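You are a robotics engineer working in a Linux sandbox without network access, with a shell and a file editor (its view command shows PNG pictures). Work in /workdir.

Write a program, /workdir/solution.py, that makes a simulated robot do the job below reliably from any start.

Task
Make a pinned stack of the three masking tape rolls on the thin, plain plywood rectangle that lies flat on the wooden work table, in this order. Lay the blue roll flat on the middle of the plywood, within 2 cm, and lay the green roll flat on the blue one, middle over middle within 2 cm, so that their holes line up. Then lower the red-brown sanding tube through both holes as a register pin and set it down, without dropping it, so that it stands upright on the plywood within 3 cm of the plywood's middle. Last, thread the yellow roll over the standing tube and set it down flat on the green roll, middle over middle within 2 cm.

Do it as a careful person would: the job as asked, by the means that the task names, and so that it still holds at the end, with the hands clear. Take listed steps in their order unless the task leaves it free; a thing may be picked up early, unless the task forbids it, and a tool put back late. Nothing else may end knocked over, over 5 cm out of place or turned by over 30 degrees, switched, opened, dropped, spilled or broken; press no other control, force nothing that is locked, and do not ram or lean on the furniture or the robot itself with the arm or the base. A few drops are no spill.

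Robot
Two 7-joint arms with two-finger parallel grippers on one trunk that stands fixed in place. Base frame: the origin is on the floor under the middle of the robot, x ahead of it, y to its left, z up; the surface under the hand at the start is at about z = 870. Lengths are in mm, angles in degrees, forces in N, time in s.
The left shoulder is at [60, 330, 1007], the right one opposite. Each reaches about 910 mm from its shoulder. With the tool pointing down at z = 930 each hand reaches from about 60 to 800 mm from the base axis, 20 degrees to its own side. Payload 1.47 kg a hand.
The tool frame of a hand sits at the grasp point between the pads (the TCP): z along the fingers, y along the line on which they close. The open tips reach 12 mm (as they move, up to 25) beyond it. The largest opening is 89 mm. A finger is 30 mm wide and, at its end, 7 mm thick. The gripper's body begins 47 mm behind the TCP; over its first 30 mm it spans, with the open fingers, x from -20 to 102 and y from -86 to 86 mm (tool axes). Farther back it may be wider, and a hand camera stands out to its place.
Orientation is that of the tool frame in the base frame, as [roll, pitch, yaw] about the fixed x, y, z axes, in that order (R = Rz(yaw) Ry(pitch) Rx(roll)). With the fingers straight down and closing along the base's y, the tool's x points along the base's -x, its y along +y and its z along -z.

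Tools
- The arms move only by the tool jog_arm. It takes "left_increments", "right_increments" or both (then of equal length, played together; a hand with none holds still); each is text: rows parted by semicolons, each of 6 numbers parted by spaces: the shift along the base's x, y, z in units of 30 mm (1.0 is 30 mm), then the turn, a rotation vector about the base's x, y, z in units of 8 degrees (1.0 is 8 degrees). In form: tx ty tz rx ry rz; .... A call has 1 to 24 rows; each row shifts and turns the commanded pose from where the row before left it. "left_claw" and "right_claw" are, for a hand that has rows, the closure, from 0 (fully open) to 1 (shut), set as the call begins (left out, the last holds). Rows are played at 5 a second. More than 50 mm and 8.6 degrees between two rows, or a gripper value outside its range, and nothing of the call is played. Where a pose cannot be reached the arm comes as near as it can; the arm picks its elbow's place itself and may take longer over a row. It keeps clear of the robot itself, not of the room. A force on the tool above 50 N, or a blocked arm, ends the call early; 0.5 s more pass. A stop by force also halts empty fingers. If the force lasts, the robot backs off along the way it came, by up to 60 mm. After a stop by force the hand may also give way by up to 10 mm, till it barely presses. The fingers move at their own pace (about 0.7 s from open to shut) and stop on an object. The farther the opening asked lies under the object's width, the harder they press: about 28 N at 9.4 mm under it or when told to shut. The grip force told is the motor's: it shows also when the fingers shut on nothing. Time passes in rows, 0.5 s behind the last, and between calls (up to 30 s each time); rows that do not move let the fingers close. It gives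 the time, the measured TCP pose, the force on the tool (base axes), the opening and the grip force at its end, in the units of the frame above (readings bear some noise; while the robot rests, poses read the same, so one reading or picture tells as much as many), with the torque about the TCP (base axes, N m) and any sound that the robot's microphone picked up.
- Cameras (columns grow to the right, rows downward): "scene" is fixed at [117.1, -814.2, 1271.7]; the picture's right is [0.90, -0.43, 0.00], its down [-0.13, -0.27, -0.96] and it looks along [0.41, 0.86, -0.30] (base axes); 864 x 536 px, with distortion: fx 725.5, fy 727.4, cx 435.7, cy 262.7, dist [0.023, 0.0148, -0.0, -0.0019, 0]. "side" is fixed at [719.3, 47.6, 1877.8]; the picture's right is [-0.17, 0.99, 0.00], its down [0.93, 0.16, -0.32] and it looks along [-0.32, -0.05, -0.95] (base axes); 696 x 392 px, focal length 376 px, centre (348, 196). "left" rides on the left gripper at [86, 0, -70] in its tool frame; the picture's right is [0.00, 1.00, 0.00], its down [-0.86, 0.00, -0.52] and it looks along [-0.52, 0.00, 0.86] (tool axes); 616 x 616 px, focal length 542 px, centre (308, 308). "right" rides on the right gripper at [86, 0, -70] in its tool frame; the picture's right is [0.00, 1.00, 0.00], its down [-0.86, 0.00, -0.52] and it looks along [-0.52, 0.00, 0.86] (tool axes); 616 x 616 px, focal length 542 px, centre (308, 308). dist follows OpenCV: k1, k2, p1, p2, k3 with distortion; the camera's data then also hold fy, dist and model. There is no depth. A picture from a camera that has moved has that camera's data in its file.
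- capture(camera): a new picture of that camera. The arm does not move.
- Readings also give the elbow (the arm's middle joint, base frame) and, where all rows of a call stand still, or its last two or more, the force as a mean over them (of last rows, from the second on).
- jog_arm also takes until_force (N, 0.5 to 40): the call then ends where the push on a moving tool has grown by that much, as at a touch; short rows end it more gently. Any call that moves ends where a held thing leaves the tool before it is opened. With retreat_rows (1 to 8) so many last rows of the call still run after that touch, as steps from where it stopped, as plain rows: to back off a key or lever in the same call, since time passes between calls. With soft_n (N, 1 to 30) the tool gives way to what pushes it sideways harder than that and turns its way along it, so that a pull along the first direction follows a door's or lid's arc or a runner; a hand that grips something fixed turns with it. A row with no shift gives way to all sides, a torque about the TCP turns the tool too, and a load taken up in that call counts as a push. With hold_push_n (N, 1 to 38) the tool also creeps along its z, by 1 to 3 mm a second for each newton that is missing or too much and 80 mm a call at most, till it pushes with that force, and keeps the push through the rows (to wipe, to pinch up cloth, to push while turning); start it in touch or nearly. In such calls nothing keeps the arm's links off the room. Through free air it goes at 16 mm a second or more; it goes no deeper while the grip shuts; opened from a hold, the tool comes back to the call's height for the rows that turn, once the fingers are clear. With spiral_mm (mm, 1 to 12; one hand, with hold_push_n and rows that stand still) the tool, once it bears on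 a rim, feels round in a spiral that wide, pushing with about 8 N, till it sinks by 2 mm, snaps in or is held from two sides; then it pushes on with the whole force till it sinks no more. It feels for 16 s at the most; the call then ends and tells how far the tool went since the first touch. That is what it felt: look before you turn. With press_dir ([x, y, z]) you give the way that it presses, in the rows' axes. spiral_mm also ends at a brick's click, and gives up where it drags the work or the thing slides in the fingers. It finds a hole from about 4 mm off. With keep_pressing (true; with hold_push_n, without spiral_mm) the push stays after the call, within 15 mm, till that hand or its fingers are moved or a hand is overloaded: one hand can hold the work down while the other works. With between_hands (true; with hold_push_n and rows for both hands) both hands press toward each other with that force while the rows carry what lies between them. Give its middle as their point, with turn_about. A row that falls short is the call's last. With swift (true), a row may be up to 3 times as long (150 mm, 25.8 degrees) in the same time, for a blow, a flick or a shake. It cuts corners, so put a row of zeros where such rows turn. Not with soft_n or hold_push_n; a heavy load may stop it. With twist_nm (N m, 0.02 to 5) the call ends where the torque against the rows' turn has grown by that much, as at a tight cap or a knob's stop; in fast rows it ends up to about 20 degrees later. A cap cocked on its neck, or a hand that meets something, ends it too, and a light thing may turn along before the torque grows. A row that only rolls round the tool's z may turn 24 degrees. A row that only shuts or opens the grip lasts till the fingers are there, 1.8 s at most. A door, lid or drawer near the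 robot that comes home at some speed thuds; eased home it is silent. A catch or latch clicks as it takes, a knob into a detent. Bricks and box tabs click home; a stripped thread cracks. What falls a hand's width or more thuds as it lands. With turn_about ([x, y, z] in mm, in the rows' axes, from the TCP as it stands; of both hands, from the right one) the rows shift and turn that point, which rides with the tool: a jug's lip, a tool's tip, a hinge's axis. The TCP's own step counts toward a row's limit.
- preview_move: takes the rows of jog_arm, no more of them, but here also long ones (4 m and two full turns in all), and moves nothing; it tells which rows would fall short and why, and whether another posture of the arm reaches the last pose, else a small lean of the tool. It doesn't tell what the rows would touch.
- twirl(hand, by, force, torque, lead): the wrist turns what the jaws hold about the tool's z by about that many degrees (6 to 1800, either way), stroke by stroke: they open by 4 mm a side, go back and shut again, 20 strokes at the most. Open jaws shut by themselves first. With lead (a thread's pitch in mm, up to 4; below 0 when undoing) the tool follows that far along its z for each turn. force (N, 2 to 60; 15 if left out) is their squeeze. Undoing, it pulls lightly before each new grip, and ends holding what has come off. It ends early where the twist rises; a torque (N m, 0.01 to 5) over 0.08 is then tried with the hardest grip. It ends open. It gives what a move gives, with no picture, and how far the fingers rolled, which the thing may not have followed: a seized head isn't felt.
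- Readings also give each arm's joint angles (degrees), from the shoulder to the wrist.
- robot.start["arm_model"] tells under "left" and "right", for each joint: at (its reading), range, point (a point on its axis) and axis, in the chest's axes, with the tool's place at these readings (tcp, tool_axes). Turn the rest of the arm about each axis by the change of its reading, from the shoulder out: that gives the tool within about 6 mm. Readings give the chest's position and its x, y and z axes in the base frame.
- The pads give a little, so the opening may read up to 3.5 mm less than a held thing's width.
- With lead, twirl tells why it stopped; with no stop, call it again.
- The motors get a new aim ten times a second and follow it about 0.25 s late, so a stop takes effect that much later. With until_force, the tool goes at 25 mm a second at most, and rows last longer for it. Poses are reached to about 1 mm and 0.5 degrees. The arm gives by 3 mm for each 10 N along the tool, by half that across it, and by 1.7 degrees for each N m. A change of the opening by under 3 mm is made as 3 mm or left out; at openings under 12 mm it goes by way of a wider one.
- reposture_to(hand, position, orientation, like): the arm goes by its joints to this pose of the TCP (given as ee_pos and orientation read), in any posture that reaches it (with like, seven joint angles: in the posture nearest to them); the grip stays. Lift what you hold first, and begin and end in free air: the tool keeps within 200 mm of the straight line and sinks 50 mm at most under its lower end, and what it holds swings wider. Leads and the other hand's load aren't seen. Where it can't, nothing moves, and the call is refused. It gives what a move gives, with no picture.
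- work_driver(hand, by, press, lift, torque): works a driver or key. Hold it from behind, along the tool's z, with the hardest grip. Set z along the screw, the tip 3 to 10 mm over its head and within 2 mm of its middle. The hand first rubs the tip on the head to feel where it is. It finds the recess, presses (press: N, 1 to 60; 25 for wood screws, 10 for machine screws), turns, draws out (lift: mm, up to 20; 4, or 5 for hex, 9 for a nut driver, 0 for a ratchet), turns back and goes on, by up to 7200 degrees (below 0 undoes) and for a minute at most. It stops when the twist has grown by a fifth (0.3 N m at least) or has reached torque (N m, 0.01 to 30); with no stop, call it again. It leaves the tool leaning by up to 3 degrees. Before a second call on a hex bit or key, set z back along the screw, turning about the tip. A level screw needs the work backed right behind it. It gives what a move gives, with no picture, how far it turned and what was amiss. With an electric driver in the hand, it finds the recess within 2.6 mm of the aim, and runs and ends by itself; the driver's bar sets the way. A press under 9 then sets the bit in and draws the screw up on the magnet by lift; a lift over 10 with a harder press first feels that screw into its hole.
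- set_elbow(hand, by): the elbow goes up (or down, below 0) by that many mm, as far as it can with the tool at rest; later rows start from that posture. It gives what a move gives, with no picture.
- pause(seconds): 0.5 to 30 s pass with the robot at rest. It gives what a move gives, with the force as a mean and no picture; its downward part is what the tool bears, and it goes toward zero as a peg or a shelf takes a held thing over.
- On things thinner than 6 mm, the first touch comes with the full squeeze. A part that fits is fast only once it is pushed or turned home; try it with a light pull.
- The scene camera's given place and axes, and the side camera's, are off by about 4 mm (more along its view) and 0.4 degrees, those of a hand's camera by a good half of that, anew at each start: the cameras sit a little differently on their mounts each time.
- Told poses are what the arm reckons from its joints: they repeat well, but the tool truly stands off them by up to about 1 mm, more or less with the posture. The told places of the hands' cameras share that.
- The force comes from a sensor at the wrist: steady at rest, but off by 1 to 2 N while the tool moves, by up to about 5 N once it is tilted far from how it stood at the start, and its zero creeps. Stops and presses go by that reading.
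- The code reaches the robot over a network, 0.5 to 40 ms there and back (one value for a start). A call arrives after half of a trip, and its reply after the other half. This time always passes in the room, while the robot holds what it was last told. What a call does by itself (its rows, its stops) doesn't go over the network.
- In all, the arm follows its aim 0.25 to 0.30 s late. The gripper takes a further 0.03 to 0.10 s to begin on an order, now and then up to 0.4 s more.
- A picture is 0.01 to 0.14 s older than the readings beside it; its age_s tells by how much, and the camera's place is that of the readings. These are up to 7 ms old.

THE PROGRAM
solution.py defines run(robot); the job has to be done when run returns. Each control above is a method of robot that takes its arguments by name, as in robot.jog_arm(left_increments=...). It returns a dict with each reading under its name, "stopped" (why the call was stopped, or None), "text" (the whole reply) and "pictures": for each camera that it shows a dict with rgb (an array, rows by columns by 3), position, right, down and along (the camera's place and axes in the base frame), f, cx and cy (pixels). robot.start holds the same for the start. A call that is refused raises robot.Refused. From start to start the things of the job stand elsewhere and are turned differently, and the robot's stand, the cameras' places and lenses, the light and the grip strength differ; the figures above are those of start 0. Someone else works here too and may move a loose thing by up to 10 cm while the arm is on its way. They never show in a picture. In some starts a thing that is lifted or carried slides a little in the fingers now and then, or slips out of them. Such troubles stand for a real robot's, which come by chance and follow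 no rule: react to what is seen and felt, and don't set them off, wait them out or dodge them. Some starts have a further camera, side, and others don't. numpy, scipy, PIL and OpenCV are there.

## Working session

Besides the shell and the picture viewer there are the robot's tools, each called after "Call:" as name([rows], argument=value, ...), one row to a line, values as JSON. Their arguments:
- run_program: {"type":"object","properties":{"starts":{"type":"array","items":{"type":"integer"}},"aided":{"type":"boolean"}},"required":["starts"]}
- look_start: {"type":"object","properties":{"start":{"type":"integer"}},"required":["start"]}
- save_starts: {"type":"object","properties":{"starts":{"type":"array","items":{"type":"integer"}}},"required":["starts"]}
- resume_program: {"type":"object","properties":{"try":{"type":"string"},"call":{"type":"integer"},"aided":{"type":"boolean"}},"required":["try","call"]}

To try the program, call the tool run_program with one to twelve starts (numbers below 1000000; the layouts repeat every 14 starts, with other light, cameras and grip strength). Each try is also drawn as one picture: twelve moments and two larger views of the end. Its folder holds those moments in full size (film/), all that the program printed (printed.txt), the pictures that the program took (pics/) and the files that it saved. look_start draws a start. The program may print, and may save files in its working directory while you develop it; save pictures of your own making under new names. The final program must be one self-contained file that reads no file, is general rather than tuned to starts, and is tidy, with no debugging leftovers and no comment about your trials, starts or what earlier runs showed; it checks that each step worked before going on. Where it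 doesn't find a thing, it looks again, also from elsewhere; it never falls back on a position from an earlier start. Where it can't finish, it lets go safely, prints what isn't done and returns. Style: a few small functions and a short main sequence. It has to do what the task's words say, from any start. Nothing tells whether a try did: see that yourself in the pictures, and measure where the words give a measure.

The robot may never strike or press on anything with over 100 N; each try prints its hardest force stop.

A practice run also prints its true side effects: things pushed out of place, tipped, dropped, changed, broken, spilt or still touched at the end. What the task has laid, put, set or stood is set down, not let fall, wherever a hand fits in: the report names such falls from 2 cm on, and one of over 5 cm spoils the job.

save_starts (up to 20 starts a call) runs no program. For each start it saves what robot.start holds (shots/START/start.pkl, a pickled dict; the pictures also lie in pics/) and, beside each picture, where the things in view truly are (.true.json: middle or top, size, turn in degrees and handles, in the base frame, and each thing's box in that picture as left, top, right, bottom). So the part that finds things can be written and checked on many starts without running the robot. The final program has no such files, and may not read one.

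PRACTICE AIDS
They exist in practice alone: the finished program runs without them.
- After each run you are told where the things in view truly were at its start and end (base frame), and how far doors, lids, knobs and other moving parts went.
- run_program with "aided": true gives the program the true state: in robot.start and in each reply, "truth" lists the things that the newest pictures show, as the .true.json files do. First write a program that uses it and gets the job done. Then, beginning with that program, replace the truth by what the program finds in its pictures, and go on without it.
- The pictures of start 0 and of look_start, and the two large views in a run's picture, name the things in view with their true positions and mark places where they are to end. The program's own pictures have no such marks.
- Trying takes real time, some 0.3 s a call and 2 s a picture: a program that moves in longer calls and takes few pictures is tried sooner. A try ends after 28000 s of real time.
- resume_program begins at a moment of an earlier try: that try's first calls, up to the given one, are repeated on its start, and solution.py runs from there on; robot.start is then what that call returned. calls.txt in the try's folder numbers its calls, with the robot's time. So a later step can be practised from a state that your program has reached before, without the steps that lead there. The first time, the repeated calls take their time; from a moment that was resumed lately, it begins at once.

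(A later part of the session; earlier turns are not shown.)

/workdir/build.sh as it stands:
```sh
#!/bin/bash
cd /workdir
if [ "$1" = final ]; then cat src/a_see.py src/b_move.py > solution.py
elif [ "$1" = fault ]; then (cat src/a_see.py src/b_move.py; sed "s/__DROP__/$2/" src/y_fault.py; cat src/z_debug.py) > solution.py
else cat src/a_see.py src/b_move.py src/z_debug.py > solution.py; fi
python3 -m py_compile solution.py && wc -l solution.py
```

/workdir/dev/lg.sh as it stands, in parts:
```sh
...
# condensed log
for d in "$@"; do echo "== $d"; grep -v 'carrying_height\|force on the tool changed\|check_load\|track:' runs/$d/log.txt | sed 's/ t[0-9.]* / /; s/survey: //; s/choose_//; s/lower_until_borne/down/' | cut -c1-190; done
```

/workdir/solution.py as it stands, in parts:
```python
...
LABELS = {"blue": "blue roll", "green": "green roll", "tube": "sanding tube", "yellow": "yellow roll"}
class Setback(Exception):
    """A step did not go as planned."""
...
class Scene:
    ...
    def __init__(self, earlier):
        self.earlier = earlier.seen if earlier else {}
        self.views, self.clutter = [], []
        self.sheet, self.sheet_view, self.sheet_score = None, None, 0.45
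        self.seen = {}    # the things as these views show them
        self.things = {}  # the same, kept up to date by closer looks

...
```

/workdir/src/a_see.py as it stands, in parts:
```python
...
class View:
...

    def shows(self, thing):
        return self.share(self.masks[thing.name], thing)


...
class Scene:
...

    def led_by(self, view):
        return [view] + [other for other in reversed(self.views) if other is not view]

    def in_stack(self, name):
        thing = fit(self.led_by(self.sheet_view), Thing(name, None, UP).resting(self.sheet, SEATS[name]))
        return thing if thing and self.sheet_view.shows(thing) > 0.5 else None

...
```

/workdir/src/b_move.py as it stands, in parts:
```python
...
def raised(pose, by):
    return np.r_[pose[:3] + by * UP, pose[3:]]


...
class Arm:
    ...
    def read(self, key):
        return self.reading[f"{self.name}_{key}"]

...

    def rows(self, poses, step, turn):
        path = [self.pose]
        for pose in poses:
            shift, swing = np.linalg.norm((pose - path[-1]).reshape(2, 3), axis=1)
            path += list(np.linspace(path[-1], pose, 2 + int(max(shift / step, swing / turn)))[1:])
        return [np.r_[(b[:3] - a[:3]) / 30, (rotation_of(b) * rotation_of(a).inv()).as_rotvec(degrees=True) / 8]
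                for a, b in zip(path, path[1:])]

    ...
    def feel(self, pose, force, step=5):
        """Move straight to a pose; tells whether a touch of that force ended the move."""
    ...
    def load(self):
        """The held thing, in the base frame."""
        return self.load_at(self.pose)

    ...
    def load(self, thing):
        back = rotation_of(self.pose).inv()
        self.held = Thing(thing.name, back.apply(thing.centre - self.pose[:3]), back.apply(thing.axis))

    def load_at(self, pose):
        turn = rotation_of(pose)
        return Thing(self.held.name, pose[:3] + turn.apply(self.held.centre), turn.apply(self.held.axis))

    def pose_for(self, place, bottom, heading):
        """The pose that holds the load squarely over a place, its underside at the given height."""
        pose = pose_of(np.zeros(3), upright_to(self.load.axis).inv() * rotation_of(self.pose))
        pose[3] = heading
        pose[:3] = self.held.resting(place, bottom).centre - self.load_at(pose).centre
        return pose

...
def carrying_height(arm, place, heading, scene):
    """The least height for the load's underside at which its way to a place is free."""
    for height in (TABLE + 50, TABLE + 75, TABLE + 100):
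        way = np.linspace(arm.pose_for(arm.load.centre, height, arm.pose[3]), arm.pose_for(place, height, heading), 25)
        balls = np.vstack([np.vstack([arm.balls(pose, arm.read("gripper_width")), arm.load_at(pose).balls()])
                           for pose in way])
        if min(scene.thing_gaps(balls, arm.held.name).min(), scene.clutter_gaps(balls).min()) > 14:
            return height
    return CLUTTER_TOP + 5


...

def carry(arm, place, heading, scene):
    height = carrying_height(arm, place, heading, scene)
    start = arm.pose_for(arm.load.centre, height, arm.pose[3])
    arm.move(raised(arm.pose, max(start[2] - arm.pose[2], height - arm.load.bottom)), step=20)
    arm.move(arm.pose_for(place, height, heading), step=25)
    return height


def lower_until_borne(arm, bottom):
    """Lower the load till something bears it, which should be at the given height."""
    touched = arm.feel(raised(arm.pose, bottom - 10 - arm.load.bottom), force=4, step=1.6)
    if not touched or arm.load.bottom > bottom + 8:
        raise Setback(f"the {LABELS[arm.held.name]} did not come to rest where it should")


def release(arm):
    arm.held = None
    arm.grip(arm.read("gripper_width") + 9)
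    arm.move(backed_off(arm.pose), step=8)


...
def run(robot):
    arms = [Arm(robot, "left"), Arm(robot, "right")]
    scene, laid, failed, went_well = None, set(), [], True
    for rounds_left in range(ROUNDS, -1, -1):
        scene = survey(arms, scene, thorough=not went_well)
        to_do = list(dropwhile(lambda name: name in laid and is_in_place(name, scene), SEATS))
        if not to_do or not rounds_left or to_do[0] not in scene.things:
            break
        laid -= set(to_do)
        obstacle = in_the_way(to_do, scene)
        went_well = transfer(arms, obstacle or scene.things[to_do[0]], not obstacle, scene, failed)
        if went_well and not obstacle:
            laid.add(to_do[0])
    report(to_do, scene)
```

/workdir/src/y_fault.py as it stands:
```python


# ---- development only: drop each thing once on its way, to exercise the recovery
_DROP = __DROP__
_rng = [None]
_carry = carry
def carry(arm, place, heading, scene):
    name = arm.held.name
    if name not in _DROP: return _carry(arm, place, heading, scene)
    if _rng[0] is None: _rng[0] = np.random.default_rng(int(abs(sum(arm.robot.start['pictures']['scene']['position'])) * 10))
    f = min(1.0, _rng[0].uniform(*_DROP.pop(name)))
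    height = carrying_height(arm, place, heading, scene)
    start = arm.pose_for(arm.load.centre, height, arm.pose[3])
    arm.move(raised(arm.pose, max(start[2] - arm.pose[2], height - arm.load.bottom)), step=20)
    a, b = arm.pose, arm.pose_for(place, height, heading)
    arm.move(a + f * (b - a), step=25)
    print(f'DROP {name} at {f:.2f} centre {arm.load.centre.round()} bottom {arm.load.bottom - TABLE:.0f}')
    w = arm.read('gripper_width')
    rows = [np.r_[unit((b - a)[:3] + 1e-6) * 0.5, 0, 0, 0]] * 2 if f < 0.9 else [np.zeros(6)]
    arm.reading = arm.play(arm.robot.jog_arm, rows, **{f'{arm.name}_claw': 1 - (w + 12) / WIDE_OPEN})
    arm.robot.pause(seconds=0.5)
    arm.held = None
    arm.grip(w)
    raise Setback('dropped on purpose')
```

```bash
cd /workdir; python3 - <<'E'
p='src/b_move.py'; s=open(p).read()
s=s.replace('''        way = np.linspace(arm.pose_for(arm.load.centre, height, arm.pose[3]), arm.pose_for(place, height, heading), 25)
        balls = np.vstack([np.vstack([arm.balls(pose, arm.read("gripper_width")), arm.load_at(pose).balls()])
                           for pose in way])
''','''        start, end = arm.pose_for(arm.load.centre, height, arm.pose[3]), arm.pose_for(place, height, heading)
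        balls = np.vstack([np.vstack([arm.balls(pose, arm.read("gripper_width")), arm.load_at(pose).balls()])
                           for pose in np.linspace(start, end, 25)])
''')
s=s.replace('''    def rows(self, poses, step, turn):
''','''    def rows(self, poses, step, turn):
        """The rows that lead through these poses, each of at most that shift and turn."""
''')
s=s.replace('''def carry(arm, place, heading, scene):
''','''def carry(arm, place, heading, scene):
    """Lift the load clear and bring it over a place; gives the height of its underside."""
''')
s=s.replace('''def release(arm):
''','''def release(arm):
    """Open the fingers a little and draw them out along their length."""
''')
open(p,'w').write(s)
p='src/a_see.py'; s=open(p).read()
s=s.replace('''    def shows(self, thing):
''','''    def shows(self, thing):
        """How much of a thing appears in its own colour."""
''')
s=s.replace('''    def in_stack(self, name):
''','''    def in_stack(self, name):
        """Find a thing at its place in the stack."""
''')
s=s.replace('''    def led_by(self, view):
''','''    def led_by(self, view):
        """A view, followed by the others from the newest on."""
''')
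open(p,'w').write(s)
E
./build.sh fault "{'blue':(0.8,1.1),'green':(0.8,1.1),'tube':(0.75,1.1),'yellow':(0.85,1.1)}"
```

```text
927 solution.py
```

Call:
run_program(starts=[24,25,26,27], aided=true)

```text
start 24: the program ran to its end; ended at 751 s after 520 calls; force stops 0; side effects: sanding sleeve tipped; picture: runs/015_start24/film.png
truly, at the start (base frame, mm): masking tape roll middle [803.0, -73.0, 882.0], turned 68.0 degrees; plywood template middle [428.0, -38.0, 873.0], turned 110.0 degrees; masking tape roll middle [622.0, -2.0, 882.0], turned -94.0 degrees; sanding sleeve middle [375.0, 162.0, 925.0], turned -50.0 degrees; masking tape roll middle [667.0, 166.0, 882.0], turned 38.0 degrees; wide parts organizer second latch middle [413.0, 373.0, 963.0], turned to 0.0 degrees (shut 0.0, open 55.0); routing jig middle [445.0, -480.0, 895.0], turned 88.0 degrees; upper parts organizer second latch middle [445.0, 545.0, 1078.0], turned to 0.0 degrees (shut 0.0, open 55.0); hold-down block middle [775.0, -490.0, 900.0], turned 100.0 degrees; work table middle upper drawer middle [488.0, 190.0, 713.0], slid to 0.0 (shut 0.0, open 320.0)
truly, at the end (base frame, mm): masking tape roll middle [427.0, -41.0, 888.0], turned 73.0 degrees; plywood template middle [429.0, -38.0, 873.0], turned 110.0 degrees; masking tape roll middle [426.0, -39.0, 912.0], turned -88.0 degrees; sanding sleeve middle [432.0, -41.0, 931.0], turned 100.0 degrees; masking tape roll middle [421.0, -34.0, 936.0], turned -1.0 degrees; upper parts organizer second latch middle [445.0, 545.0, 1078.0], turned to 0.0 degrees (shut 0.0, open 55.0); wide parts organizer second latch middle [413.0, 373.0, 963.0], turned to 0.0 degrees (shut 0.0, open 55.0)
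truly, parts that move: wide parts organizer second latch turns from 0 (shut) to 55 (open) degrees: 0 at the start, 0 to 0 on the way, 0 at the end; upper parts organizer second latch turns from 0 (shut) to 55 (open) degrees: 0 at the start, 0 to 0 on the way, 0 at the end; work table middle upper drawer slides from 0 (shut) to 320 (open) mm: 0 at the start, 0 to 0 on the way, 0 at the end; work table left upper drawer slides from 0 (shut) to 320 (open) mm: 0 at the start, 0 to 0 on the way, 0 at the end; work table middle lower drawer slides from 0 (shut) to 320 (open) mm: 0 at the start, 0 to 0 on the way, 0 at the end; wide parts organizer lid turns from 0 (shut) to 110 (open) degrees: -0 at the start, -0 to -0 on the way, -0 at the end
DROP blue at 0.86 centre [480. -49. 932.] bottom 50
Setback: dropped on purpose.
DROP green at 0.87 centre [450. -42. 932.] bottom 50
Setback: dropped on purpose.
DROP tube at 0.81 centre [422.  -5. 999.] bottom 74
Setback: dropped on purpose.
Setback: the sanding tube did not come to rest where it should.
DROP yellow at 0.86 centre [ 458.  -16. 1017.] bottom 135
Setback: dropped on purpose.
The stack is complete.

start 25: the program ran to its end; ended at 810 s after 549 calls; force stops 0; side effects: tape roll was dropped, not set down; picture: runs/015_start25/film.png
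truly, at the start (base frame, mm): masking tape roll middle [650.0, -88.0, 882.0], turned 103.0 degrees; plywood template middle [365.0, 42.0, 873.0], turned 89.0 degrees; masking tape roll middle [620.0, 75.0, 882.0], turned -38.0 degrees; sanding sleeve middle [404.0, 205.0, 925.0], turned -107.0 degrees; masking tape roll middle [605.0, 235.0, 882.0], turned -178.0 degrees; wide parts organizer second latch middle [363.0, 423.0, 963.0], turned to 0.0 degrees (shut 0.0, open 55.0); upper parts organizer second latch middle [395.0, 595.0, 1078.0], turned to 0.0 degrees (shut 0.0, open 55.0); work table middle upper drawer middle [438.0, 240.0, 713.0], slid to 0.0 (shut 0.0, open 320.0); wide parts organizer lid middle [535.0, 600.0, 976.0], turned to -0.0 degrees (shut 0.0, open 110.0); hold-down block middle [640.0, -250.0, 900.0], turned -100.0 degrees; routing jig middle [395.0, -430.0, 895.0], turned 88.0 degrees; wide parts organizer middle [536.0, 592.0, 918.0], turned -83.0 degrees
truly, at the end (base frame, mm): masking tape roll middle [369.0, 42.0, 888.0], turned 110.0 degrees; plywood template middle [365.0, 42.0, 873.0], turned 89.0 degrees; masking tape roll middle [370.0, 43.0, 912.0], turned -51.0 degrees; sanding sleeve middle [373.0, 41.0, 931.0], turned 12.0 degrees; masking tape roll middle [361.0, 43.0, 936.0], turned -77.0 degrees; wide parts organizer second latch middle [363.0, 423.0, 963.0], turned to 0.0 degrees (shut 0.0, open 55.0); upper parts organizer second latch middle [395.0, 595.0, 1078.0], turned to 0.0 degrees (shut 0.0, open 55.0)
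truly, parts that move: wide parts organizer second latch turns from 0 (shut) to 55 (open) degrees: 0 at the start, 0 to 0 on the way, 0 at the end; upper parts organizer second latch turns from 0 (shut) to 55 (open) degrees: 0 at the start, 0 to 0 on the way, 0 at the end; work table middle upper drawer slides from 0 (shut) to 320 (open) mm: 0 at the start, 0 to 0 on the way, 0 at the end; wide parts organizer lid turns from 0 (shut) to 110 (open) degrees: -0 at the start, -0 to -0 on the way, -0 at the end; work table left upper drawer slides from 0 (shut) to 320 (open) mm: 0 at the start, 0 to 0 on the way, 0 at the end; work table middle lower drawer slides from 0 (shut) to 320 (open) mm: 0 at the start, 0 to 0 on the way, 0 at the end
DROP blue at 0.87 centre [404.  23. 932.] bottom 50
Setback: dropped on purpose.
DROP green at 1.00 centre [368.  43. 931.] bottom 48
Setback: dropped on purpose.
DROP tube at 0.77 centre [ 384.   79. 1000.] bottom 75
Setback: dropped on purpose.
Setback: the sanding tube did not come to rest where it should.
DROP yellow at 1.00 centre [ 368.   39. 1017.] bottom 135
Setback: dropped on purpose.
Setback: no hand can get at the yellow roll.
Setback: no hand can get at the yellow roll.
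Setback: no hand can get at the yellow roll.
Setback: no hand can get at the yellow roll.
Setback: the left arm was stopped: stopped in row 20 (left hand): the force on the tool changed by as much as was asked; the commanded pose now lies on the row's line, as far along as the tool got.
The stack is complete.

start 26: the program ran to its end; ended at 466 s after 327 calls; force stops 0; side effects: tape roll was dropped, not set down; picture: runs/015_start26/film.png
truly, at the start (base frame, mm): masking tape roll middle [560.0, -138.0, 882.0], turned 149.0 degrees; plywood template middle [347.0, -80.0, 873.0], turned -84.0 degrees; masking tape roll middle [771.0, 32.0, 882.0], turned 170.0 degrees; sanding sleeve middle [379.0, 178.0, 925.0], turned -70.0 degrees; masking tape roll middle [703.0, 175.0, 882.0], turned -95.0 degrees; wide parts organizer second latch middle [363.0, 373.0, 963.0], turned to 0.0 degrees (shut 0.0, open 55.0); upper parts organizer second latch middle [395.0, 545.0, 1078.0], turned to 0.0 degrees (shut 0.0, open 55.0); hold-down block middle [640.0, -300.0, 900.0], turned -100.0 degrees; routing jig middle [395.0, -480.0, 895.0], turned 88.0 degrees
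truly, at the end (base frame, mm): masking tape roll middle [353.0, -85.0, 888.0], turned 145.0 degrees; plywood template middle [347.0, -80.0, 873.0], turned -84.0 degrees; masking tape roll middle [352.0, -86.0, 912.0], turned 145.0 degrees; sanding sleeve middle [356.0, -83.0, 931.0], turned -93.0 degrees; masking tape roll middle [344.0, -85.0, 936.0], turned -148.0 degrees; upper parts organizer second latch middle [395.0, 545.0, 1078.0], turned to 0.0 degrees (shut 0.0, open 55.0); wide parts organizer second latch middle [363.0, 373.0, 963.0], turned to 0.0 degrees (shut 0.0, open 55.0)
truly, parts that move: wide parts organizer second latch turns from 0 (shut) to 55 (open) degrees: 0 at the start, 0 to 0 on the way, 0 at the end; upper parts organizer second latch turns from 0 (shut) to 55 (open) degrees: 0 at the start, 0 to 0 on the way, 0 at the end; work table left upper drawer slides from 0 (shut) to 320 (open) mm: 0 at the start, 0 to 0 on the way, 0 at the end; work table middle upper drawer slides from 0 (shut) to 320 (open) mm: 0 at the start, 0 to 0 on the way, 0 at the end; wide parts organizer lid turns from 0 (shut) to 110 (open) degrees: -0 at the start, -0 to -0 on the way, -0 at the end; work table left lower drawer slides from 0 (shut) to 320 (open) mm: 0 at the start, 0 to 0 on the way, 0 at the end
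DROP blue at 0.92 centre [370. -89. 931.] bottom 49
Setback: dropped on purpose.
DROP green at 0.81 centre [437. -63. 932.] bottom 50
Setback: dropped on purpose.
DROP tube at 0.96 centre [364. -74. 998.] bottom 73
Setback: dropped on purpose.
DROP yellow at 1.00 centre [ 351.  -87. 1016.] bottom 134
Setback: dropped on purpose.
The stack is complete.

start 27: the program ran to its end; ended at 453 s after 326 calls; force stops 0; side effects: none; picture: runs/015_start27/film.png
truly, at the start (base frame, mm): masking tape roll middle [714.0, -32.0, 882.0], turned 4.0 degrees; plywood template middle [415.0, -17.0, 873.0], turned -90.0 degrees; masking tape roll middle [573.0, 60.0, 882.0], turned -85.0 degrees; sanding sleeve middle [395.0, 194.0, 925.0], turned 110.0 degrees; masking tape roll middle [797.0, 166.0, 882.0], turned 131.0 degrees; wide parts organizer second latch middle [413.0, 373.0, 963.0], turned to 0.0 degrees (shut 0.0, open 55.0); upper parts organizer second latch middle [445.0, 545.0, 1078.0], turned to 0.0 degrees (shut 0.0, open 55.0); work table middle upper drawer middle [488.0, 190.0, 713.0], slid to 0.0 (shut 0.0, open 320.0)
truly, at the end (base frame, mm): masking tape roll middle [418.0, -19.0, 888.0], turned 36.0 degrees; plywood template middle [415.0, -17.0, 873.0], turned -90.0 degrees; masking tape roll middle [421.0, -21.0, 912.0], turned -113.0 degrees; sanding sleeve middle [429.0, -19.0, 931.0], turned 87.0 degrees; masking tape roll middle [417.0, -20.0, 936.0], turned 96.0 degrees; upper parts organizer second latch middle [445.0, 545.0, 1078.0], turned to 0.0 degrees (shut 0.0, open 55.0); wide parts organizer second latch middle [413.0, 373.0, 963.0], turned to 0.0 degrees (shut 0.0, open 55.0)
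truly, parts that move: wide parts organizer second latch turns from 0 (shut) to 55 (open) degrees: 0 at the start, 0 to 0 on the way, 0 at the end; upper parts organizer second latch turns from 0 (shut) to 55 (open) degrees: 0 at the start, 0 to 0 on the way, 0 at the end; work table middle upper drawer slides from 0 (shut) to 320 (open) mm: 0 at the start, 0 to 0 on the way, 0 at the end; work table left upper drawer slides from 0 (shut) to 320 (open) mm: 0 at the start, 0 to 0 on the way, 0 at the end; work table middle lower drawer slides from 0 (shut) to 320 (open) mm: 0 at the start, 0 to 0 on the way, 0 at the end; wide parts organizer lid turns from 0 (shut) to 110 (open) degrees: -0 at the start, -0 to -0 on the way, -0 at the end
DROP blue at 0.83 centre [470. -21. 932.] bottom 50
Setback: dropped on purpose.
DROP green at 0.84 centre [447.  -7. 932.] bottom 50
Setback: dropped on purpose.
DROP tube at 0.78 centre [ 426.   26. 1000.] bottom 75
Setback: dropped on purpose.
DROP yellow at 0.93 centre [ 450.   -9. 1017.] bottom 135
Setback: dropped on purpose.
The stack is complete.
```

```bash
cd /workdir; f(){ sed -n "/$2/,/$3/p" runs/$1/log.txt | grep -v 'carrying_h\|preview' | sed 's/ t[0-9.]* / /; s/: the force on the tool changed by as much as//; s/choose_//' | cut -c1-165; }; f 015_start26 "DROP yellow" complete | grep -v track; echo; f 015_start25 "DROP tube" "DROP yellow" | head -24; echo; f 015_start25 "DROP yellow" complete | grep -v "track\|check_load" | tail -22
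```

```text
DROP yellow at 1.00 centre [ 351.  -87. 1016.] bottom 134
Setback: dropped on purpose.
#288 survey: sheet [348.  -83.3 876. ] 0.93 views 6 yellow[346 -91 936]0; tube[360 -86 931]0; green[356 -86 912]0; blue[357 -87 888]0
#289 grip: yellow left (-45, 48, -1, 1)
#301 check_load: yellow[340 -92 961] lean0.1 err[-1.0 -2.4 -0.2] tilt1 held[-11.9 -42.8 19.5] w18.0 g27.9
#302 heading: -50
#306 check_load: yellow[349 -87 1017] lean0.1 err[-1.4 -1.9 -0.1] tilt1 held[-12.1 -42.6 19.2] w18.0 g28.0
#310 check_load: yellow[343 -88 1013] lean0.1 err[-1.5 -2.7 -0.3] tilt1 held[-12.3 -41.8 19.1] w18.0 g27.8
#314 check_load: yellow[344 -86 949] lean0.1 err[-0.2 -2.4 -0.5] tilt0 held[-11.6 -42.9 19.8] w18.0 g27.9
   #315 stopped: stopped in row 12 (left hand)  F [-0.8, 0.7, 2.8] w 18.0 []
#315 lower_until_borne: bottom-seat -0.3 J[5 -13 66 150 40 -11 -16]
#327 survey: sheet [348.  -84.5 876. ] 0.67 views 2 yellow[347 -86 936]0; tube[359 -86 931]0; green[356 -86 912]0; blue[357 -87 888]0
The stack is complete.

DROP tube at 0.77 centre [ 384.   79. 1000.] bottom 75
Setback: dropped on purpose.
#206 survey: sheet [366.   44.6 876. ] 0.63 views 6 yellow[604 236 882]0; tube[481 40 894]90; green[371 42 912]0; blue[370 42 888]0
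#207 grip: tube right (15, 48, 0, -1)
#211 track: tube[477 41 894] lean90.0 err[-3.3 1.4 2.5] tilt93
#214 track: tube[480 38 894] lean90.0 err[0.2 -2.3 2.5] tilt93
#219 check_load: tube[484 32 920] lean90.0 err[6.2 -8.3 1.8] tilt93 held[-17.9 0.6 31.8] w36.9 g23.1
#220 heading: 20
#224 check_load: tube[379 42 1000] lean0.4 err[-0.8 -0.3 10.8] tilt4 held[-17.1 1.1 32.7] w36.9 g22.6
#224 track: green[367 42 912] lean0.0 err[-2.9 -1.0 0.0] tilt0
#228 check_load: tube[374 42 993] lean0.3 err[-0.5 -1.0 10.9] tilt4 held[-16.7 1.3 33.1] w36.9 g23.0
#228 track: green[367 42 912] lean0.0 err[-2.6 -1.0 0.0] tilt0
#232 check_load: tube[374 42 945] lean0.3 err[-0.7 -0.8 10.7] tilt3 held[-17.2 1.2 32.6] w36.9 g23.0
   #233 stopped: stopped in row 4 (right hand)  F [0.0, -0.6, 0.5] w 36.9 []
Setback: the sanding tube did not come to rest where it should.
#234 heading: 30
   #238 stopped: stopped in row 5 (right hand)  F [0.0, -0.2, 0.3] w 36.9 []
   #239 stopped: stopped in row 3 (right hand)  F [0.2, -0.1, 0.5] w 36.9 []
#263 survey: sheet [362.   40.7 876. ] 0.72 views 6 yellow[603 236 882]0; tube[581 -20 925]0; green[367 44 912]0; blue[370 42 888]0
#264 grip: tube right (30, 20, 0, 1)
#268 track: tube[580 -22 925] lean0.0 err[-1.7 -1.4 0.0] tilt0
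#271 track: tube[580 -23 925] lean0.0 err[-1.6 -1.7 0.0] tilt0
#276 check_load: tube[581 -24 950] lean0.0 err[-1.8 -2.1 -0.4] tilt1 held[-9.8 1.3 44.0] w36.9 g22.5
#277 heading: 50

#404 grip: None
Setback: no hand can get at the yellow roll.
#424 survey: sheet [360.   40.5 876. ] 0.75 views 6 yellow[352 35 936]0; tube[361 30 934]41; green[371 43 912]0; blue[370 42 888]0
#425 grip: yellow left (-165, 38, -1, 1)
#439 heading: -70
   #442 stopped: stopped in row 20 (left hand)  F [-0.1, -0.4, 0.9] w 14.8 []
Setback: the left arm was stopped: stopped in row 20 (left hand) was asked; the commanded pose now lies on the row's line, as far along as the tool got.
#443 heading: -60
   #446 stopped: stopped in row 3 (left hand) w F [-0.5, -0.2, 1.4] w 14.8 []
   #447 stopped: stopped in row 3 (left hand) w F [0.0, -0.9, 1.4] w 14.8 []
#471 survey: sheet [362.   41.2 876. ] 0.73 views 6 yellow[419 -180 913]31; tube[359 40 936]46; green[368 45 912]0; blue[370 42 888]0
#472 grip: tube right (-180, 20, 0, 1)
#485 heading: 40
   #498 stopped: stopped in row 8 (right hand)  F [-0.2, -0.2, 0.3] w 36.9 []
#498 lower_until_borne: bottom-seat 6.3 J[64 -12 -13 133 -10 39 18]
#510 survey: sheet [366.   41.8 876. ] 0.74 views 2 yellow[419 -180 914]31; tube[375 41 931]0; green[371 42 912]0; blue[370 42 888]0
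#511 grip: yellow right (0, 38, 1, 1)
#524 heading: 50
   #537 stopped: stopped in row 11 (right hand) F [-0.1, -0.3, 0.8] w 17.9 []
#537 lower_until_borne: bottom-seat 1.3 J[56 -15 -1 151 -24 8 28]
#549 survey: sheet [364.   41.2 876. ] 0.74 views 2 yellow[362 43 936]0; tube[375 41 931]0; green[371 42 912]0; blue[370 42 888]0
The stack is complete.
```

```bash
cd /workdir; python3 - <<'E'
p='src/b_move.py'; s=open(p).read()
a=s.index('def lower_until_borne('); b=s.index('def release(')
s=s[:a]+'''def lower_until_borne(arm, bottom):
    """Lower the load the last bit, till something bears it at about the given height."""
    deepest = raised(arm.pose, bottom - 10 - arm.load.bottom)
    borne = arm.feel(deepest, force=4, step=1.6)
    if borne and arm.load.bottom > bottom + 5:  # it has slid in the fingers, or it only brushed something
        borne = arm.feel(deepest, force=5, step=1.6)
    if not borne:
        raise Setback(f"the {LABELS[arm.held.name]} did not come to rest where it should")


'''+s[b:]
open(p,'w').write(s)
E
./build.sh; sed -i 's/scene, laid, failed, went_well = None, set(), \[\], True/scene, laid, failed, went_well = None, {"blue", "green"}, [], False/; s/self.earlier = earlier.seen if earlier else {}/self.earlier = earlier.seen if earlier else {"blue": Thing("blue", np.array([370., 42, 888]), UP)}/' solution.py
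```

```text
906 solution.py
```

Call:
resume_program(try="015_start25", call=206, aided=true)

```text
start 25: the program ran to its end; ended at 436 s after 99 calls; force stops 0; side effects: none; picture: runs/016_start25/film.png
truly, at the start (base frame, mm): masking tape roll middle [650.0, -88.0, 882.0], turned 103.0 degrees; plywood template middle [365.0, 42.0, 873.0], turned 89.0 degrees; masking tape roll middle [620.0, 75.0, 882.0], turned -38.0 degrees; sanding sleeve middle [404.0, 205.0, 925.0], turned -107.0 degrees; masking tape roll middle [605.0, 235.0, 882.0], turned -178.0 degrees; wide parts organizer second latch middle [363.0, 423.0, 963.0], turned to 0.0 degrees (shut 0.0, open 55.0); upper parts organizer second latch middle [395.0, 595.0, 1078.0], turned to 0.0 degrees (shut 0.0, open 55.0); work table middle upper drawer middle [438.0, 240.0, 713.0], slid to 0.0 (shut 0.0, open 320.0); wide parts organizer lid middle [535.0, 600.0, 976.0], turned to -0.0 degrees (shut 0.0, open 110.0); hold-down block middle [640.0, -250.0, 900.0], turned -100.0 degrees; routing jig middle [395.0, -430.0, 895.0], turned 88.0 degrees; wide parts organizer middle [536.0, 592.0, 918.0], turned -83.0 degrees
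truly, at the end (base frame, mm): masking tape roll middle [369.0, 42.0, 888.0], turned 110.0 degrees; plywood template middle [365.0, 42.0, 873.0], turned 89.0 degrees; masking tape roll middle [370.0, 43.0, 912.0], turned -51.0 degrees; sanding sleeve middle [371.0, 42.0, 931.0], turned -43.0 degrees; masking tape roll middle [362.0, 34.0, 936.0], turned 147.0 degrees; upper parts organizer second latch middle [395.0, 595.0, 1078.0], turned to 0.0 degrees (shut 0.0, open 55.0); wide parts organizer second latch middle [363.0, 423.0, 963.0], turned to 0.0 degrees (shut 0.0, open 55.0)
truly, parts that move: wide parts organizer second latch turns from 0 (shut) to 55 (open) degrees: 0 at the start, 0 to 0 on the way, 0 at the end; upper parts organizer second latch turns from 0 (shut) to 55 (open) degrees: 0 at the start, 0 to 0 on the way, 0 at the end; work table middle upper drawer slides from 0 (shut) to 320 (open) mm: 0 at the start, 0 to 0 on the way, 0 at the end; wide parts organizer lid turns from 0 (shut) to 110 (open) degrees: -0 at the start, -0 to -0 on the way, -0 at the end; work table middle lower drawer slides from 0 (shut) to 320 (open) mm: 0 at the start, 0 to 0 on the way, 0 at the end; work table left upper drawer slides from 0 (shut) to 320 (open) mm: 0 at the start, 0 to 0 on the way, 0 at the end
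The stack is complete.
```

```bash
cd /workdir; grep -v 'carrying_h\|track\|preview' runs/016_start25/log.txt | sed 's/ t[0-9.]* / /; s/: the force on the tool changed by as much as//' | cut -c1-160 | head -14; ./build.sh final; grep -n "#" solution.py | cut -c1-150; grep -n "open(\|pickle\|truth\|print(" solution.py
```

```text
#20 survey: sheet [366.  43. 876.] 0.84 views 6 yellow[606 236 882]0; tube[477 41 894]90; green[371 43 912]0; blue[370 42 888]0
#21 choose_grip: tube right (15, 48, 0, -1)
#33 check_load: tube[482 33 919] lean89.7 err[4.4 -7.0 2.0] tilt94 held[-18.4 0.8 32.2] w36.9 g22.8
#34 choose_heading: 20
#38 check_load: tube[379 43 1001] lean0.4 err[0.3 -1.8 8.7] tilt3 held[-17.5 1.6 33.3] w36.9 g23.6
#42 check_load: tube[373 41 993] lean0.1 err[0.3 -1.6 9.2] tilt3 held[-17.5 1.3 33.2] w36.9 g22.9
#46 check_load: tube[374 41 945] lean0.1 err[-0.1 -1.8 8.6] tilt3 held[-17.6 1.5 33.2] w36.9 g23.2
   #47 stopped: stopped in row 6 (right hand)  F [0.0, -1.1, 0.7] w 36.9 []
   #48 stopped: stopped in row 4 (right hand)  F [0.0, -0.7, 0.9] w 36.9 []
#48 lower_until_borne: bottom-seat 9.5 J[20 -19 33 146 -60 18 89]
#60 survey: sheet [366.   42.9 876. ] 0.75 views 2 yellow[607 235 882]0; tube[373 42 931]0; green[370 42 912]0; blue[370 42 888]0
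#61 choose_grip: yellow left (15, 38, -1, 1)
#73 check_load: yellow[605 237 907] lean0.1 err[0.9 0.6 -0.2] tilt0 held[-8.0 -44.6 20.8] w17.2 g28.0
#74 choose_heading: -20
845 solution.py
19:CLUTTER_TOP = TABLE + 130.0       # taken as the height of whatever else is on the table
23:TUBE = Shape(18.5, 37.0, 110.0, shut_to=28.0)  # counts as solid: its bore plays no part
25:# The steps in their order, with the height of each thing's underside in the stack.
35:# ---------------------------------------------------------------- geometry
92:# ---------------------------------------------------------------- seeing
123:    WOOD = np.array([0.19, 0.27])  # log(red / green) and log(green / blue) of the table
136:        shade = np.interp(self.light, np.log([70, 140]), [1, 0])  # wood in shade looks yellower
146:        self.warmth = red + yellow - self.WOOD.sum()  # about 0 on the table and 0.11 on the plywood
292:    # Summed over an area, the inflow tells how much of its border gets brighter inward.
331:        self.seen = {}    # the things as these views show them
332:        self.things = {}  # the same, kept up to date by closer looks
415:# ---------------------------------------------------------------- moving
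416:# A hand's pose is [x, y, z, heading, pitch, roll]. With all angles at zero the fingers point
417:# down and the camera is on their far side; a negative pitch swings the fingertips forward.
446:        self.cast = None  # the camera's colour cast
447:        self.held = None  # in the tool's frame
571:# ---------------------------------------------------------------- planning
575:TUBE_SHIFT = np.array([7.0, 0.0, 0.0])  # these two leave room for a finger between
576:THREAD_SHIFT = 11.0                     # the tube and the wall of the yellow roll
591:    else:  # the fingers' lowest corner stays 5 mm over the roll's underside
675:# ---------------------------------------------------------------- the job
678:LOOKOUTS = [(400, 0), (350, 120), (350, -120), (540, 100), (540, -100)]  # x, and y midway between the hands
712:    if borne and arm.load.bottom > bottom + 5:  # it has slid in the fingers, or it only brushed something
795:    if earlier:  # first with one camera over the plywood
770:        print(f"Setback: no hand can get at the {LABELS[thing.name]}.")
780:        print(f"Setback: {setback}.")
828:        print(f"The {LABELS[to_do[0]] if scene.sheet_view else 'plywood'} was not found.")
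829:    print(f"Not done: {', '.join(LABELS[name] for name in to_do)}." if to_do else "The stack is complete.")
```

Call:
run_program(starts=[140000,140015,140030,140045,140060,140075,140090])

```text
start 140000: the program ran to its end; ended at 287 s after 192 calls; force stops 0; side effects: none; picture: runs/017_start140000/film.png
truly, at the start (base frame, mm): masking tape roll middle [751.0, -30.0, 882.0], turned -88.0 degrees; plywood template middle [455.0, -151.0, 873.0], turned 8.0 degrees; masking tape roll middle [576.0, 36.0, 882.0], turned 81.0 degrees; sanding sleeve middle [298.0, 190.0, 925.0], turned 87.0 degrees; masking tape roll middle [590.0, 170.0, 882.0], turned 90.0 degrees; wide parts organizer second latch middle [363.0, 373.0, 963.0], turned to 0.0 degrees (shut 0.0, open 55.0); work table middle upper drawer middle [438.0, 190.0, 713.0], slid to 0.0 (shut 0.0, open 320.0); hold-down block middle [640.0, -300.0, 900.0], turned -100.0 degrees; routing jig middle [395.0, -480.0, 895.0], turned 88.0 degrees; work table left upper drawer middle [438.0, -269.0, 713.0], slid to 0.0 (shut 0.0, open 320.0)
truly, at the end (base frame, mm): masking tape roll middle [453.0, -147.0, 888.0], turned -95.0 degrees; plywood template middle [455.0, -151.0, 873.0], turned 8.0 degrees; masking tape roll middle [453.0, -146.0, 912.0], turned 60.0 degrees; sanding sleeve middle [460.0, -147.0, 931.0], turned 56.0 degrees; masking tape roll middle [448.0, -147.0, 936.0], turned 30.0 degrees; upper parts organizer second latch middle [395.0, 545.0, 1078.0], turned to 0.0 degrees (shut 0.0, open 55.0); wide parts organizer second latch middle [363.0, 373.0, 963.0], turned to 0.0 degrees (shut 0.0, open 55.0)
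truly, parts that move: wide parts organizer second latch turns from 0 (shut) to 55 (open) degrees: 0 at the start, 0 to 0 on the way, 0 at the end; work table middle upper drawer slides from 0 (shut) to 320 (open) mm: 0 at the start, 0 to 0 on the way, 0 at the end; work table left upper drawer slides from 0 (shut) to 320 (open) mm: 0 at the start, 0 to 0 on the way, 0 at the end; work table left lower drawer slides from 0 (shut) to 320 (open) mm: 0 at the start, 0 to 0 on the way, 0 at the end; work table middle lower drawer slides from 0 (shut) to 320 (open) mm: 0 at the start, 0 to 0 on the way, 0 at the end; wide parts organizer lid turns from 0 (shut) to 110 (open) degrees: -0 at the start, -0 to -0 on the way, -0 at the end; upper parts organizer second latch turns from 0 (shut) to 55 (open) degrees: 0 at the start, 0 to 0 on the way, 0 at the end
Setback: the blue roll is not in the fingers.
The stack is complete.

start 140015: the program ran to its end; ended at 280 s after 190 calls; force stops 0; side effects: none; picture: runs/017_start140015/film.png
truly, at the start (base frame, mm): masking tape roll middle [659.0, -171.0, 882.0], turned -155.0 degrees; plywood template middle [358.0, -93.0, 873.0], turned -108.0 degrees; masking tape roll middle [674.0, -14.0, 882.0], turned 175.0 degrees; sanding sleeve middle [392.0, 167.0, 925.0], turned 165.0 degrees; masking tape roll middle [539.0, 136.0, 882.0], turned 178.0 degrees; wide parts organizer second latch middle [363.0, 323.0, 963.0], turned to 0.0 degrees (shut 0.0, open 55.0); upper parts organizer second latch middle [395.0, 495.0, 1078.0], turned to 0.0 degrees (shut 0.0, open 55.0); wide parts organizer lid middle [535.0, 500.0, 976.0], turned to -0.0 degrees (shut 0.0, open 110.0); wide parts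 organizer middle [536.0, 492.0, 918.0], turned -83.0 degrees; hold-down block middle [640.0, -350.0, 900.0], turned -100.0 degrees
truly, at the end (base frame, mm): masking tape roll middle [358.0, -90.0, 888.0], turned -151.0 degrees; plywood template middle [358.0, -93.0, 873.0], turned -108.0 degrees; masking tape roll middle [358.0, -91.0, 912.0], turned 163.0 degrees; sanding sleeve middle [364.0, -89.0, 931.0], turned 146.0 degrees; masking tape roll middle [353.0, -91.0, 936.0], turned 155.0 degrees; upper parts organizer second latch middle [395.0, 495.0, 1078.0], turned to 0.0 degrees (shut 0.0, open 55.0); wide parts organizer second latch middle [363.0, 323.0, 963.0], turned to 0.0 degrees (shut 0.0, open 55.0); upper parts organizer first latch middle [374.0, 642.0, 1078.0], turned to 0.0 degrees (shut 0.0, open 55.0); upper parts organizer lid middle [575.0, 595.0, 1091.0], turned to -0.0 degrees (shut 0.0, open 110.0)
truly, parts that move: wide parts organizer second latch turns from 0 (shut) to 55 (open) degrees: 0 at the start, 0 to 0 on the way, 0 at the end; upper parts organizer second latch turns from 0 (shut) to 55 (open) degrees: 0 at the start, 0 to 0 on the way, 0 at the end; wide parts organizer lid turns from 0 (shut) to 110 (open) degrees: -0 at the start, -0 to -0 on the way, -0 at the end; upper parts organizer first latch turns from 0 (shut) to 55 (open) degrees: 0 at the start, 0 to 0 on the way, 0 at the end; upper parts organizer lid turns from 0 (shut) to 110 (open) degrees: -0 at the start, -0 to -0 on the way, -0 at the end; work table left upper drawer slides from 0 (shut) to 320 (open) mm: 0 at the start, 0 to 0 on the way, 0 at the end; work table middle upper drawer slides from 0 (shut) to 320 (open) mm: 0 at the start, 0 to 0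 on the way, 0 at the end
Setback: the blue roll is no longer where it was.
The stack is complete.

start 140030: the program ran to its end; ended at 239 s after 158 calls; force stops 0; side effects: none; picture: runs/017_start140030/film.png
truly, at the start (base frame, mm): masking tape roll middle [618.0, -168.0, 882.0], turned -75.0 degrees; plywood template middle [364.0, -76.0, 873.0], turned -91.0 degrees; masking tape roll middle [702.0, -15.0, 882.0], turned 93.0 degrees; sanding sleeve middle [602.0, 49.0, 925.0], turned -128.0 degrees; masking tape roll middle [670.0, 158.0, 882.0], turned 13.0 degrees; wide parts organizer second latch middle [363.0, 373.0, 963.0], turned to 0.0 degrees (shut 0.0, open 55.0); hold-down block middle [640.0, -300.0, 900.0], turned -100.0 degrees; routing jig middle [395.0, -480.0, 895.0], turned 88.0 degrees; upper parts organizer second latch middle [395.0, 545.0, 1078.0], turned to 0.0 degrees (shut 0.0, open 55.0)
truly, at the end (base frame, mm): masking tape roll middle [366.0, -77.0, 888.0], turned -77.0 degrees; plywood template middle [364.0, -76.0, 873.0], turned -91.0 degrees; masking tape roll middle [366.0, -77.0, 912.0], turned 124.0 degrees; sanding sleeve middle [372.0, -77.0, 931.0], turned -148.0 degrees; masking tape roll middle [362.0, -77.0, 936.0], turned -30.0 degrees; upper parts organizer second latch middle [395.0, 545.0, 1078.0], turned to 0.0 degrees (shut 0.0, open 55.0); wide parts organizer second latch middle [363.0, 373.0, 963.0], turned to 0.0 degrees (shut 0.0, open 55.0)
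truly, parts that move: wide parts organizer second latch turns from 0 (shut) to 55 (open) degrees: 0 at the start, 0 to 0 on the way, 0 at the end; upper parts organizer second latch turns from 0 (shut) to 55 (open) degrees: 0 at the start, 0 to 0 on the way, 0 at the end; work table left upper drawer slides from 0 (shut) to 320 (open) mm: 0 at the start, 0 to 0 on the way, 0 at the end; work table middle upper drawer slides from 0 (shut) to 320 (open) mm: 0 at the start, 0 to 0 on the way, 0 at the end; wide parts organizer lid turns from 0 (shut) to 110 (open) degrees: -0 at the start, -0 to -0 on the way, -0 at the end
The stack is complete.

start 140045: the program ran to its end; ended at 252 s after 164 calls; force stops 0; side effects: none; picture: runs/017_start140045/film.png
truly, at the start (base frame, mm): masking tape roll middle [781.0, -129.0, 882.0], turned 60.0 degrees; plywood template middle [389.0, -58.0, 873.0], turned 79.0 degrees; masking tape roll middle [574.0, 47.0, 882.0], turned 86.0 degrees; sanding sleeve middle [288.0, 372.0, 925.0], turned 96.0 degrees; masking tape roll middle [779.0, 141.0, 882.0], turned 129.0 degrees; wide parts organizer second latch middle [363.0, 373.0, 963.0], turned to 0.0 degrees (shut 0.0, open 55.0); routing jig middle [395.0, -480.0, 895.0], turned 88.0 degrees; upper parts organizer second latch middle [395.0, 545.0, 1078.0], turned to 0.0 degrees (shut 0.0, open 55.0); hold-down block middle [725.0, -490.0, 900.0], turned 100.0 degrees
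truly, at the end (base frame, mm): masking tape roll middle [391.0, -60.0, 888.0], turned 72.0 degrees; plywood template middle [389.0, -58.0, 873.0], turned 79.0 degrees; masking tape roll middle [391.0, -60.0, 912.0], turned 69.0 degrees; sanding sleeve middle [399.0, -61.0, 931.0], turned 71.0 degrees; masking tape roll middle [388.0, -59.0, 936.0], turned 84.0 degrees; upper parts organizer second latch middle [395.0, 545.0, 1078.0], turned to 0.0 degrees (shut 0.0, open 55.0); wide parts organizer second latch middle [363.0, 373.0, 963.0], turned to 0.0 degrees (shut 0.0, open 55.0)
truly, parts that move: wide parts organizer second latch turns from 0 (shut) to 55 (open) degrees: 0 at the start, 0 to 0 on the way, 0 at the end; upper parts organizer second latch turns from 0 (shut) to 55 (open) degrees: 0 at the start, 0 to 0 on the way, 0 at the end; work table middle upper drawer slides from 0 (shut) to 320 (open) mm: 0 at the start, 0 to 0 on the way, 0 at the end; work table left upper drawer slides from 0 (shut) to 320 (open) mm: 0 at the start, 0 to 0 on the way, 0 at the end; work table middle lower drawer slides from 0 (shut) to 320 (open) mm: 0 at the start, 0 to 0 on the way, 0 at the end; work table left lower drawer slides from 0 (shut) to 320 (open) mm: 0 at the start, 0 to 0 on the way, 0 at the end; wide parts organizer lid turns from 0 (shut) to 110 (open) degrees: -0 at the start, -0 to -0 on the way, -0 at the end; upper parts organizer first latch turns from 0 (shut) to 55 (open) degrees: 0 at the start, 0 to 0 on the way, 0 at the end
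The stack is complete.

start 140060: the program ran to its end; ended at 233 s after 158 calls; force stops 0; side effects: none; picture: runs/017_start140060/film.png
truly, at the start (base frame, mm): masking tape roll middle [617.0, -181.0, 882.0], turned -7.0 degrees; plywood template middle [403.0, -146.0, 873.0], turned 74.0 degrees; masking tape roll middle [660.0, -26.0, 882.0], turned 88.0 degrees; sanding sleeve middle [529.0, 125.0, 925.0], turned -149.0 degrees; masking tape roll middle [807.0, 63.0, 882.0], turned -119.0 degrees; wide parts organizer second latch middle [413.0, 323.0, 963.0], turned to 0.0 degrees (shut 0.0, open 55.0); routing jig middle [445.0, -530.0, 895.0], turned 88.0 degrees; hold-down block middle [690.0, -350.0, 900.0], turned -100.0 degrees; work table left upper drawer middle [488.0, -319.0, 713.0], slid to 0.0 (shut 0.0, open 320.0); upper parts organizer second latch middle [445.0, 495.0, 1078.0], turned to 0.0 degrees (shut 0.0, open 55.0)
truly, at the end (base frame, mm): masking tape roll middle [404.0, -142.0, 888.0], turned -11.0 degrees; plywood template middle [403.0, -146.0, 873.0], turned 74.0 degrees; masking tape roll middle [401.0, -139.0, 912.0], turned 77.0 degrees; sanding sleeve middle [408.0, -138.0, 931.0], turned 176.0 degrees; masking tape roll middle [397.0, -138.0, 936.0], turned -139.0 degrees; upper parts organizer second latch middle [445.0, 495.0, 1078.0], turned to 0.0 degrees (shut 0.0, open 55.0); wide parts organizer second latch middle [413.0, 323.0, 963.0], turned to 0.0 degrees (shut 0.0, open 55.0); upper parts organizer first latch middle [424.0, 642.0, 1078.0], turned to 0.0 degrees (shut 0.0, open 55.0)
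truly, parts that move: wide parts organizer second latch turns from 0 (shut) to 55 (open) degrees: 0 at the start, 0 to 0 on the way, 0 at the end; work table left upper drawer slides from 0 (shut) to 320 (open) mm: 0 at the start, 0 to 0 on the way, 0 at the end; upper parts organizer second latch turns from 0 (shut) to 55 (open) degrees: 0 at the start, 0 to 0 on the way, 0 at the end; upper parts organizer first latch turns from 0 (shut) to 55 (open) degrees: 0 at the start, 0 to 0 on the way, 0 at the end; work table middle upper drawer slides from 0 (shut) to 320 (open) mm: 0 at the start, 0 to 0 on the way, 0 at the end; work table left lower drawer slides from 0 (shut) to 320 (open) mm: 0 at the start, 0 to 0 on the way, 0 at the end; work table middle lower drawer slides from 0 (shut) to 320 (open) mm: 0 at the start, 0 to 0 on the way, 0 at the end; wide parts organizer lid turns from 0 (shut) to 110 (open) degrees: -0 at the start, -0 to -0 on the way, -0 at the end
The stack is complete.

start 140075: the program ran to its end; ended at 227 s after 158 calls; force stops 0; side effects: none; picture: runs/017_start140075/film.png
truly, at the start (base frame, mm): masking tape roll middle [561.0, -124.0, 882.0], turned 173.0 degrees; plywood template middle [315.0, -8.0, 873.0], turned 89.0 degrees; masking tape roll middle [561.0, 7.0, 882.0], turned 93.0 degrees; sanding sleeve middle [486.0, 211.0, 925.0], turned -64.0 degrees; masking tape roll middle [710.0, 169.0, 882.0], turned 144.0 degrees; wide parts organizer second latch middle [313.0, 373.0, 963.0], turned to 0.0 degrees (shut 0.0, open 55.0); hold-down block middle [590.0, -300.0, 900.0], turned -100.0 degrees; routing jig middle [345.0, -480.0, 895.0], turned 88.0 degrees; spring clamp middle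 [680.0, -359.0, 879.0], turned 170.0 degrees; parts tub middle [700.0, -255.0, 895.0], turned 93.0 degrees; hold-down block middle [675.0, -490.0, 900.0], turned 100.0 degrees; upper parts organizer second latch middle [345.0, 544.0, 1078.0], turned to 0.0 degrees (shut 0.0, open 55.0); work table left upper drawer middle [388.0, -269.0, 713.0], slid to 0.0 (shut 0.0, open 320.0); work table middle upper drawer middle [388.0, 190.0, 713.0], slid to 0.0 (shut 0.0, open 320.0); wide parts organizer lid middle [485.0, 550.0, 976.0], turned to -0.0 degrees (shut 0.0, open 110.0)
truly, at the end (base frame, mm): masking tape roll middle [313.0, -9.0, 888.0], turned 162.0 degrees; plywood template middle [315.0, -8.0, 873.0], turned 89.0 degrees; masking tape roll middle [313.0, -8.0, 912.0], turned 72.0 degrees; sanding sleeve middle [319.0, -9.0, 931.0], turned -60.0 degrees; masking tape roll middle [307.0, -12.0, 936.0], turned 120.0 degrees; upper parts organizer second latch middle [345.0, 544.0, 1078.0], turned to 0.0 degrees (shut 0.0, open 55.0); wide parts organizer second latch middle [313.0, 373.0, 963.0], turned to 0.0 degrees (shut 0.0, open 55.0)
truly, parts that move: wide parts organizer second latch turns from 0 (shut) to 55 (open) degrees: 0 at the start, 0 to 0 on the way, 0 at the end; upper parts organizer second latch turns from 0 (shut) to 55 (open) degrees: 0 at the start, 0 to 0 on the way, 0 at the end; work table left upper drawer slides from 0 (shut) to 320 (open) mm: 0 at the start, 0 to 0 on the way, 0 at the end; work table middle upper drawer slides from 0 (shut) to 320 (open) mm: 0 at the start, 0 to 0 on the way, 0 at the end; wide parts organizer lid turns from 0 (shut) to 110 (open) degrees: -0 at the start, -0 to -0 on the way, -0 at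 the end; upper parts organizer lid turns from 0 (shut) to 110 (open) degrees: -0 at the start, -0 to -0 on the way, -0 at the end
The stack is complete.

start 140090: the program ran to its end; ended at 233 s after 158 calls; force stops 0; side effects: none; picture: runs/017_start140090/film.png
truly, at the start (base frame, mm): masking tape roll middle [645.0, -127.0, 882.0], turned 4.0 degrees; plywood template middle [381.0, -136.0, 873.0], turned 16.0 degrees; masking tape roll middle [661.0, 10.0, 882.0], turned -96.0 degrees; sanding sleeve middle [551.0, 61.0, 925.0], turned 100.0 degrees; masking tape roll middle [668.0, 164.0, 882.0], turned 56.0 degrees; wide parts organizer second latch middle [363.0, 373.0, 963.0], turned to 0.0 degrees (shut 0.0, open 55.0); upper parts organizer second latch middle [395.0, 545.0, 1078.0], turned to 0.0 degrees (shut 0.0, open 55.0); routing jig middle [395.0, -480.0, 895.0], turned 88.0 degrees; work table middle upper drawer middle [438.0, 190.0, 713.0], slid to 0.0 (shut 0.0, open 320.0); hold-down block middle [640.0, -300.0, 900.0], turned -100.0 degrees
truly, at the end (base frame, mm): masking tape roll middle [386.0, -134.0, 888.0], turned -17.0 degrees; plywood template middle [381.0, -136.0, 873.0], turned 16.0 degrees; masking tape roll middle [384.0, -135.0, 912.0], turned -118.0 degrees; sanding sleeve middle [391.0, -134.0, 931.0], turned 80.0 degrees; masking tape roll middle [380.0, -133.0, 936.0], turned 4.0 degrees; upper parts organizer second latch middle [395.0, 545.0, 1078.0], turned to 0.0 degrees (shut 0.0, open 55.0); wide parts organizer second latch middle [363.0, 373.0, 963.0], turned to 0.0 degrees (shut 0.0, open 55.0)
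truly, parts that move: wide parts organizer second latch turns from 0 (shut) to 55 (open) degrees: 0 at the start, 0 to 0 on the way, 0 at the end; upper parts organizer second latch turns from 0 (shut) to 55 (open) degrees: 0 at the start, 0 to 0 on the way, 0 at the end; work table middle upper drawer slides from 0 (shut) to 320 (open) mm: 0 at the start, 0 to 0 on the way, 0 at the end; work table left upper drawer slides from 0 (shut) to 320 (open) mm: 0 at the start, 0 to 0 on the way, 0 at the end; wide parts organizer lid turns from 0 (shut) to 110 (open) degrees: -0 at the start, -0 to -0 on the way, -0 at the end
The stack is complete.
```

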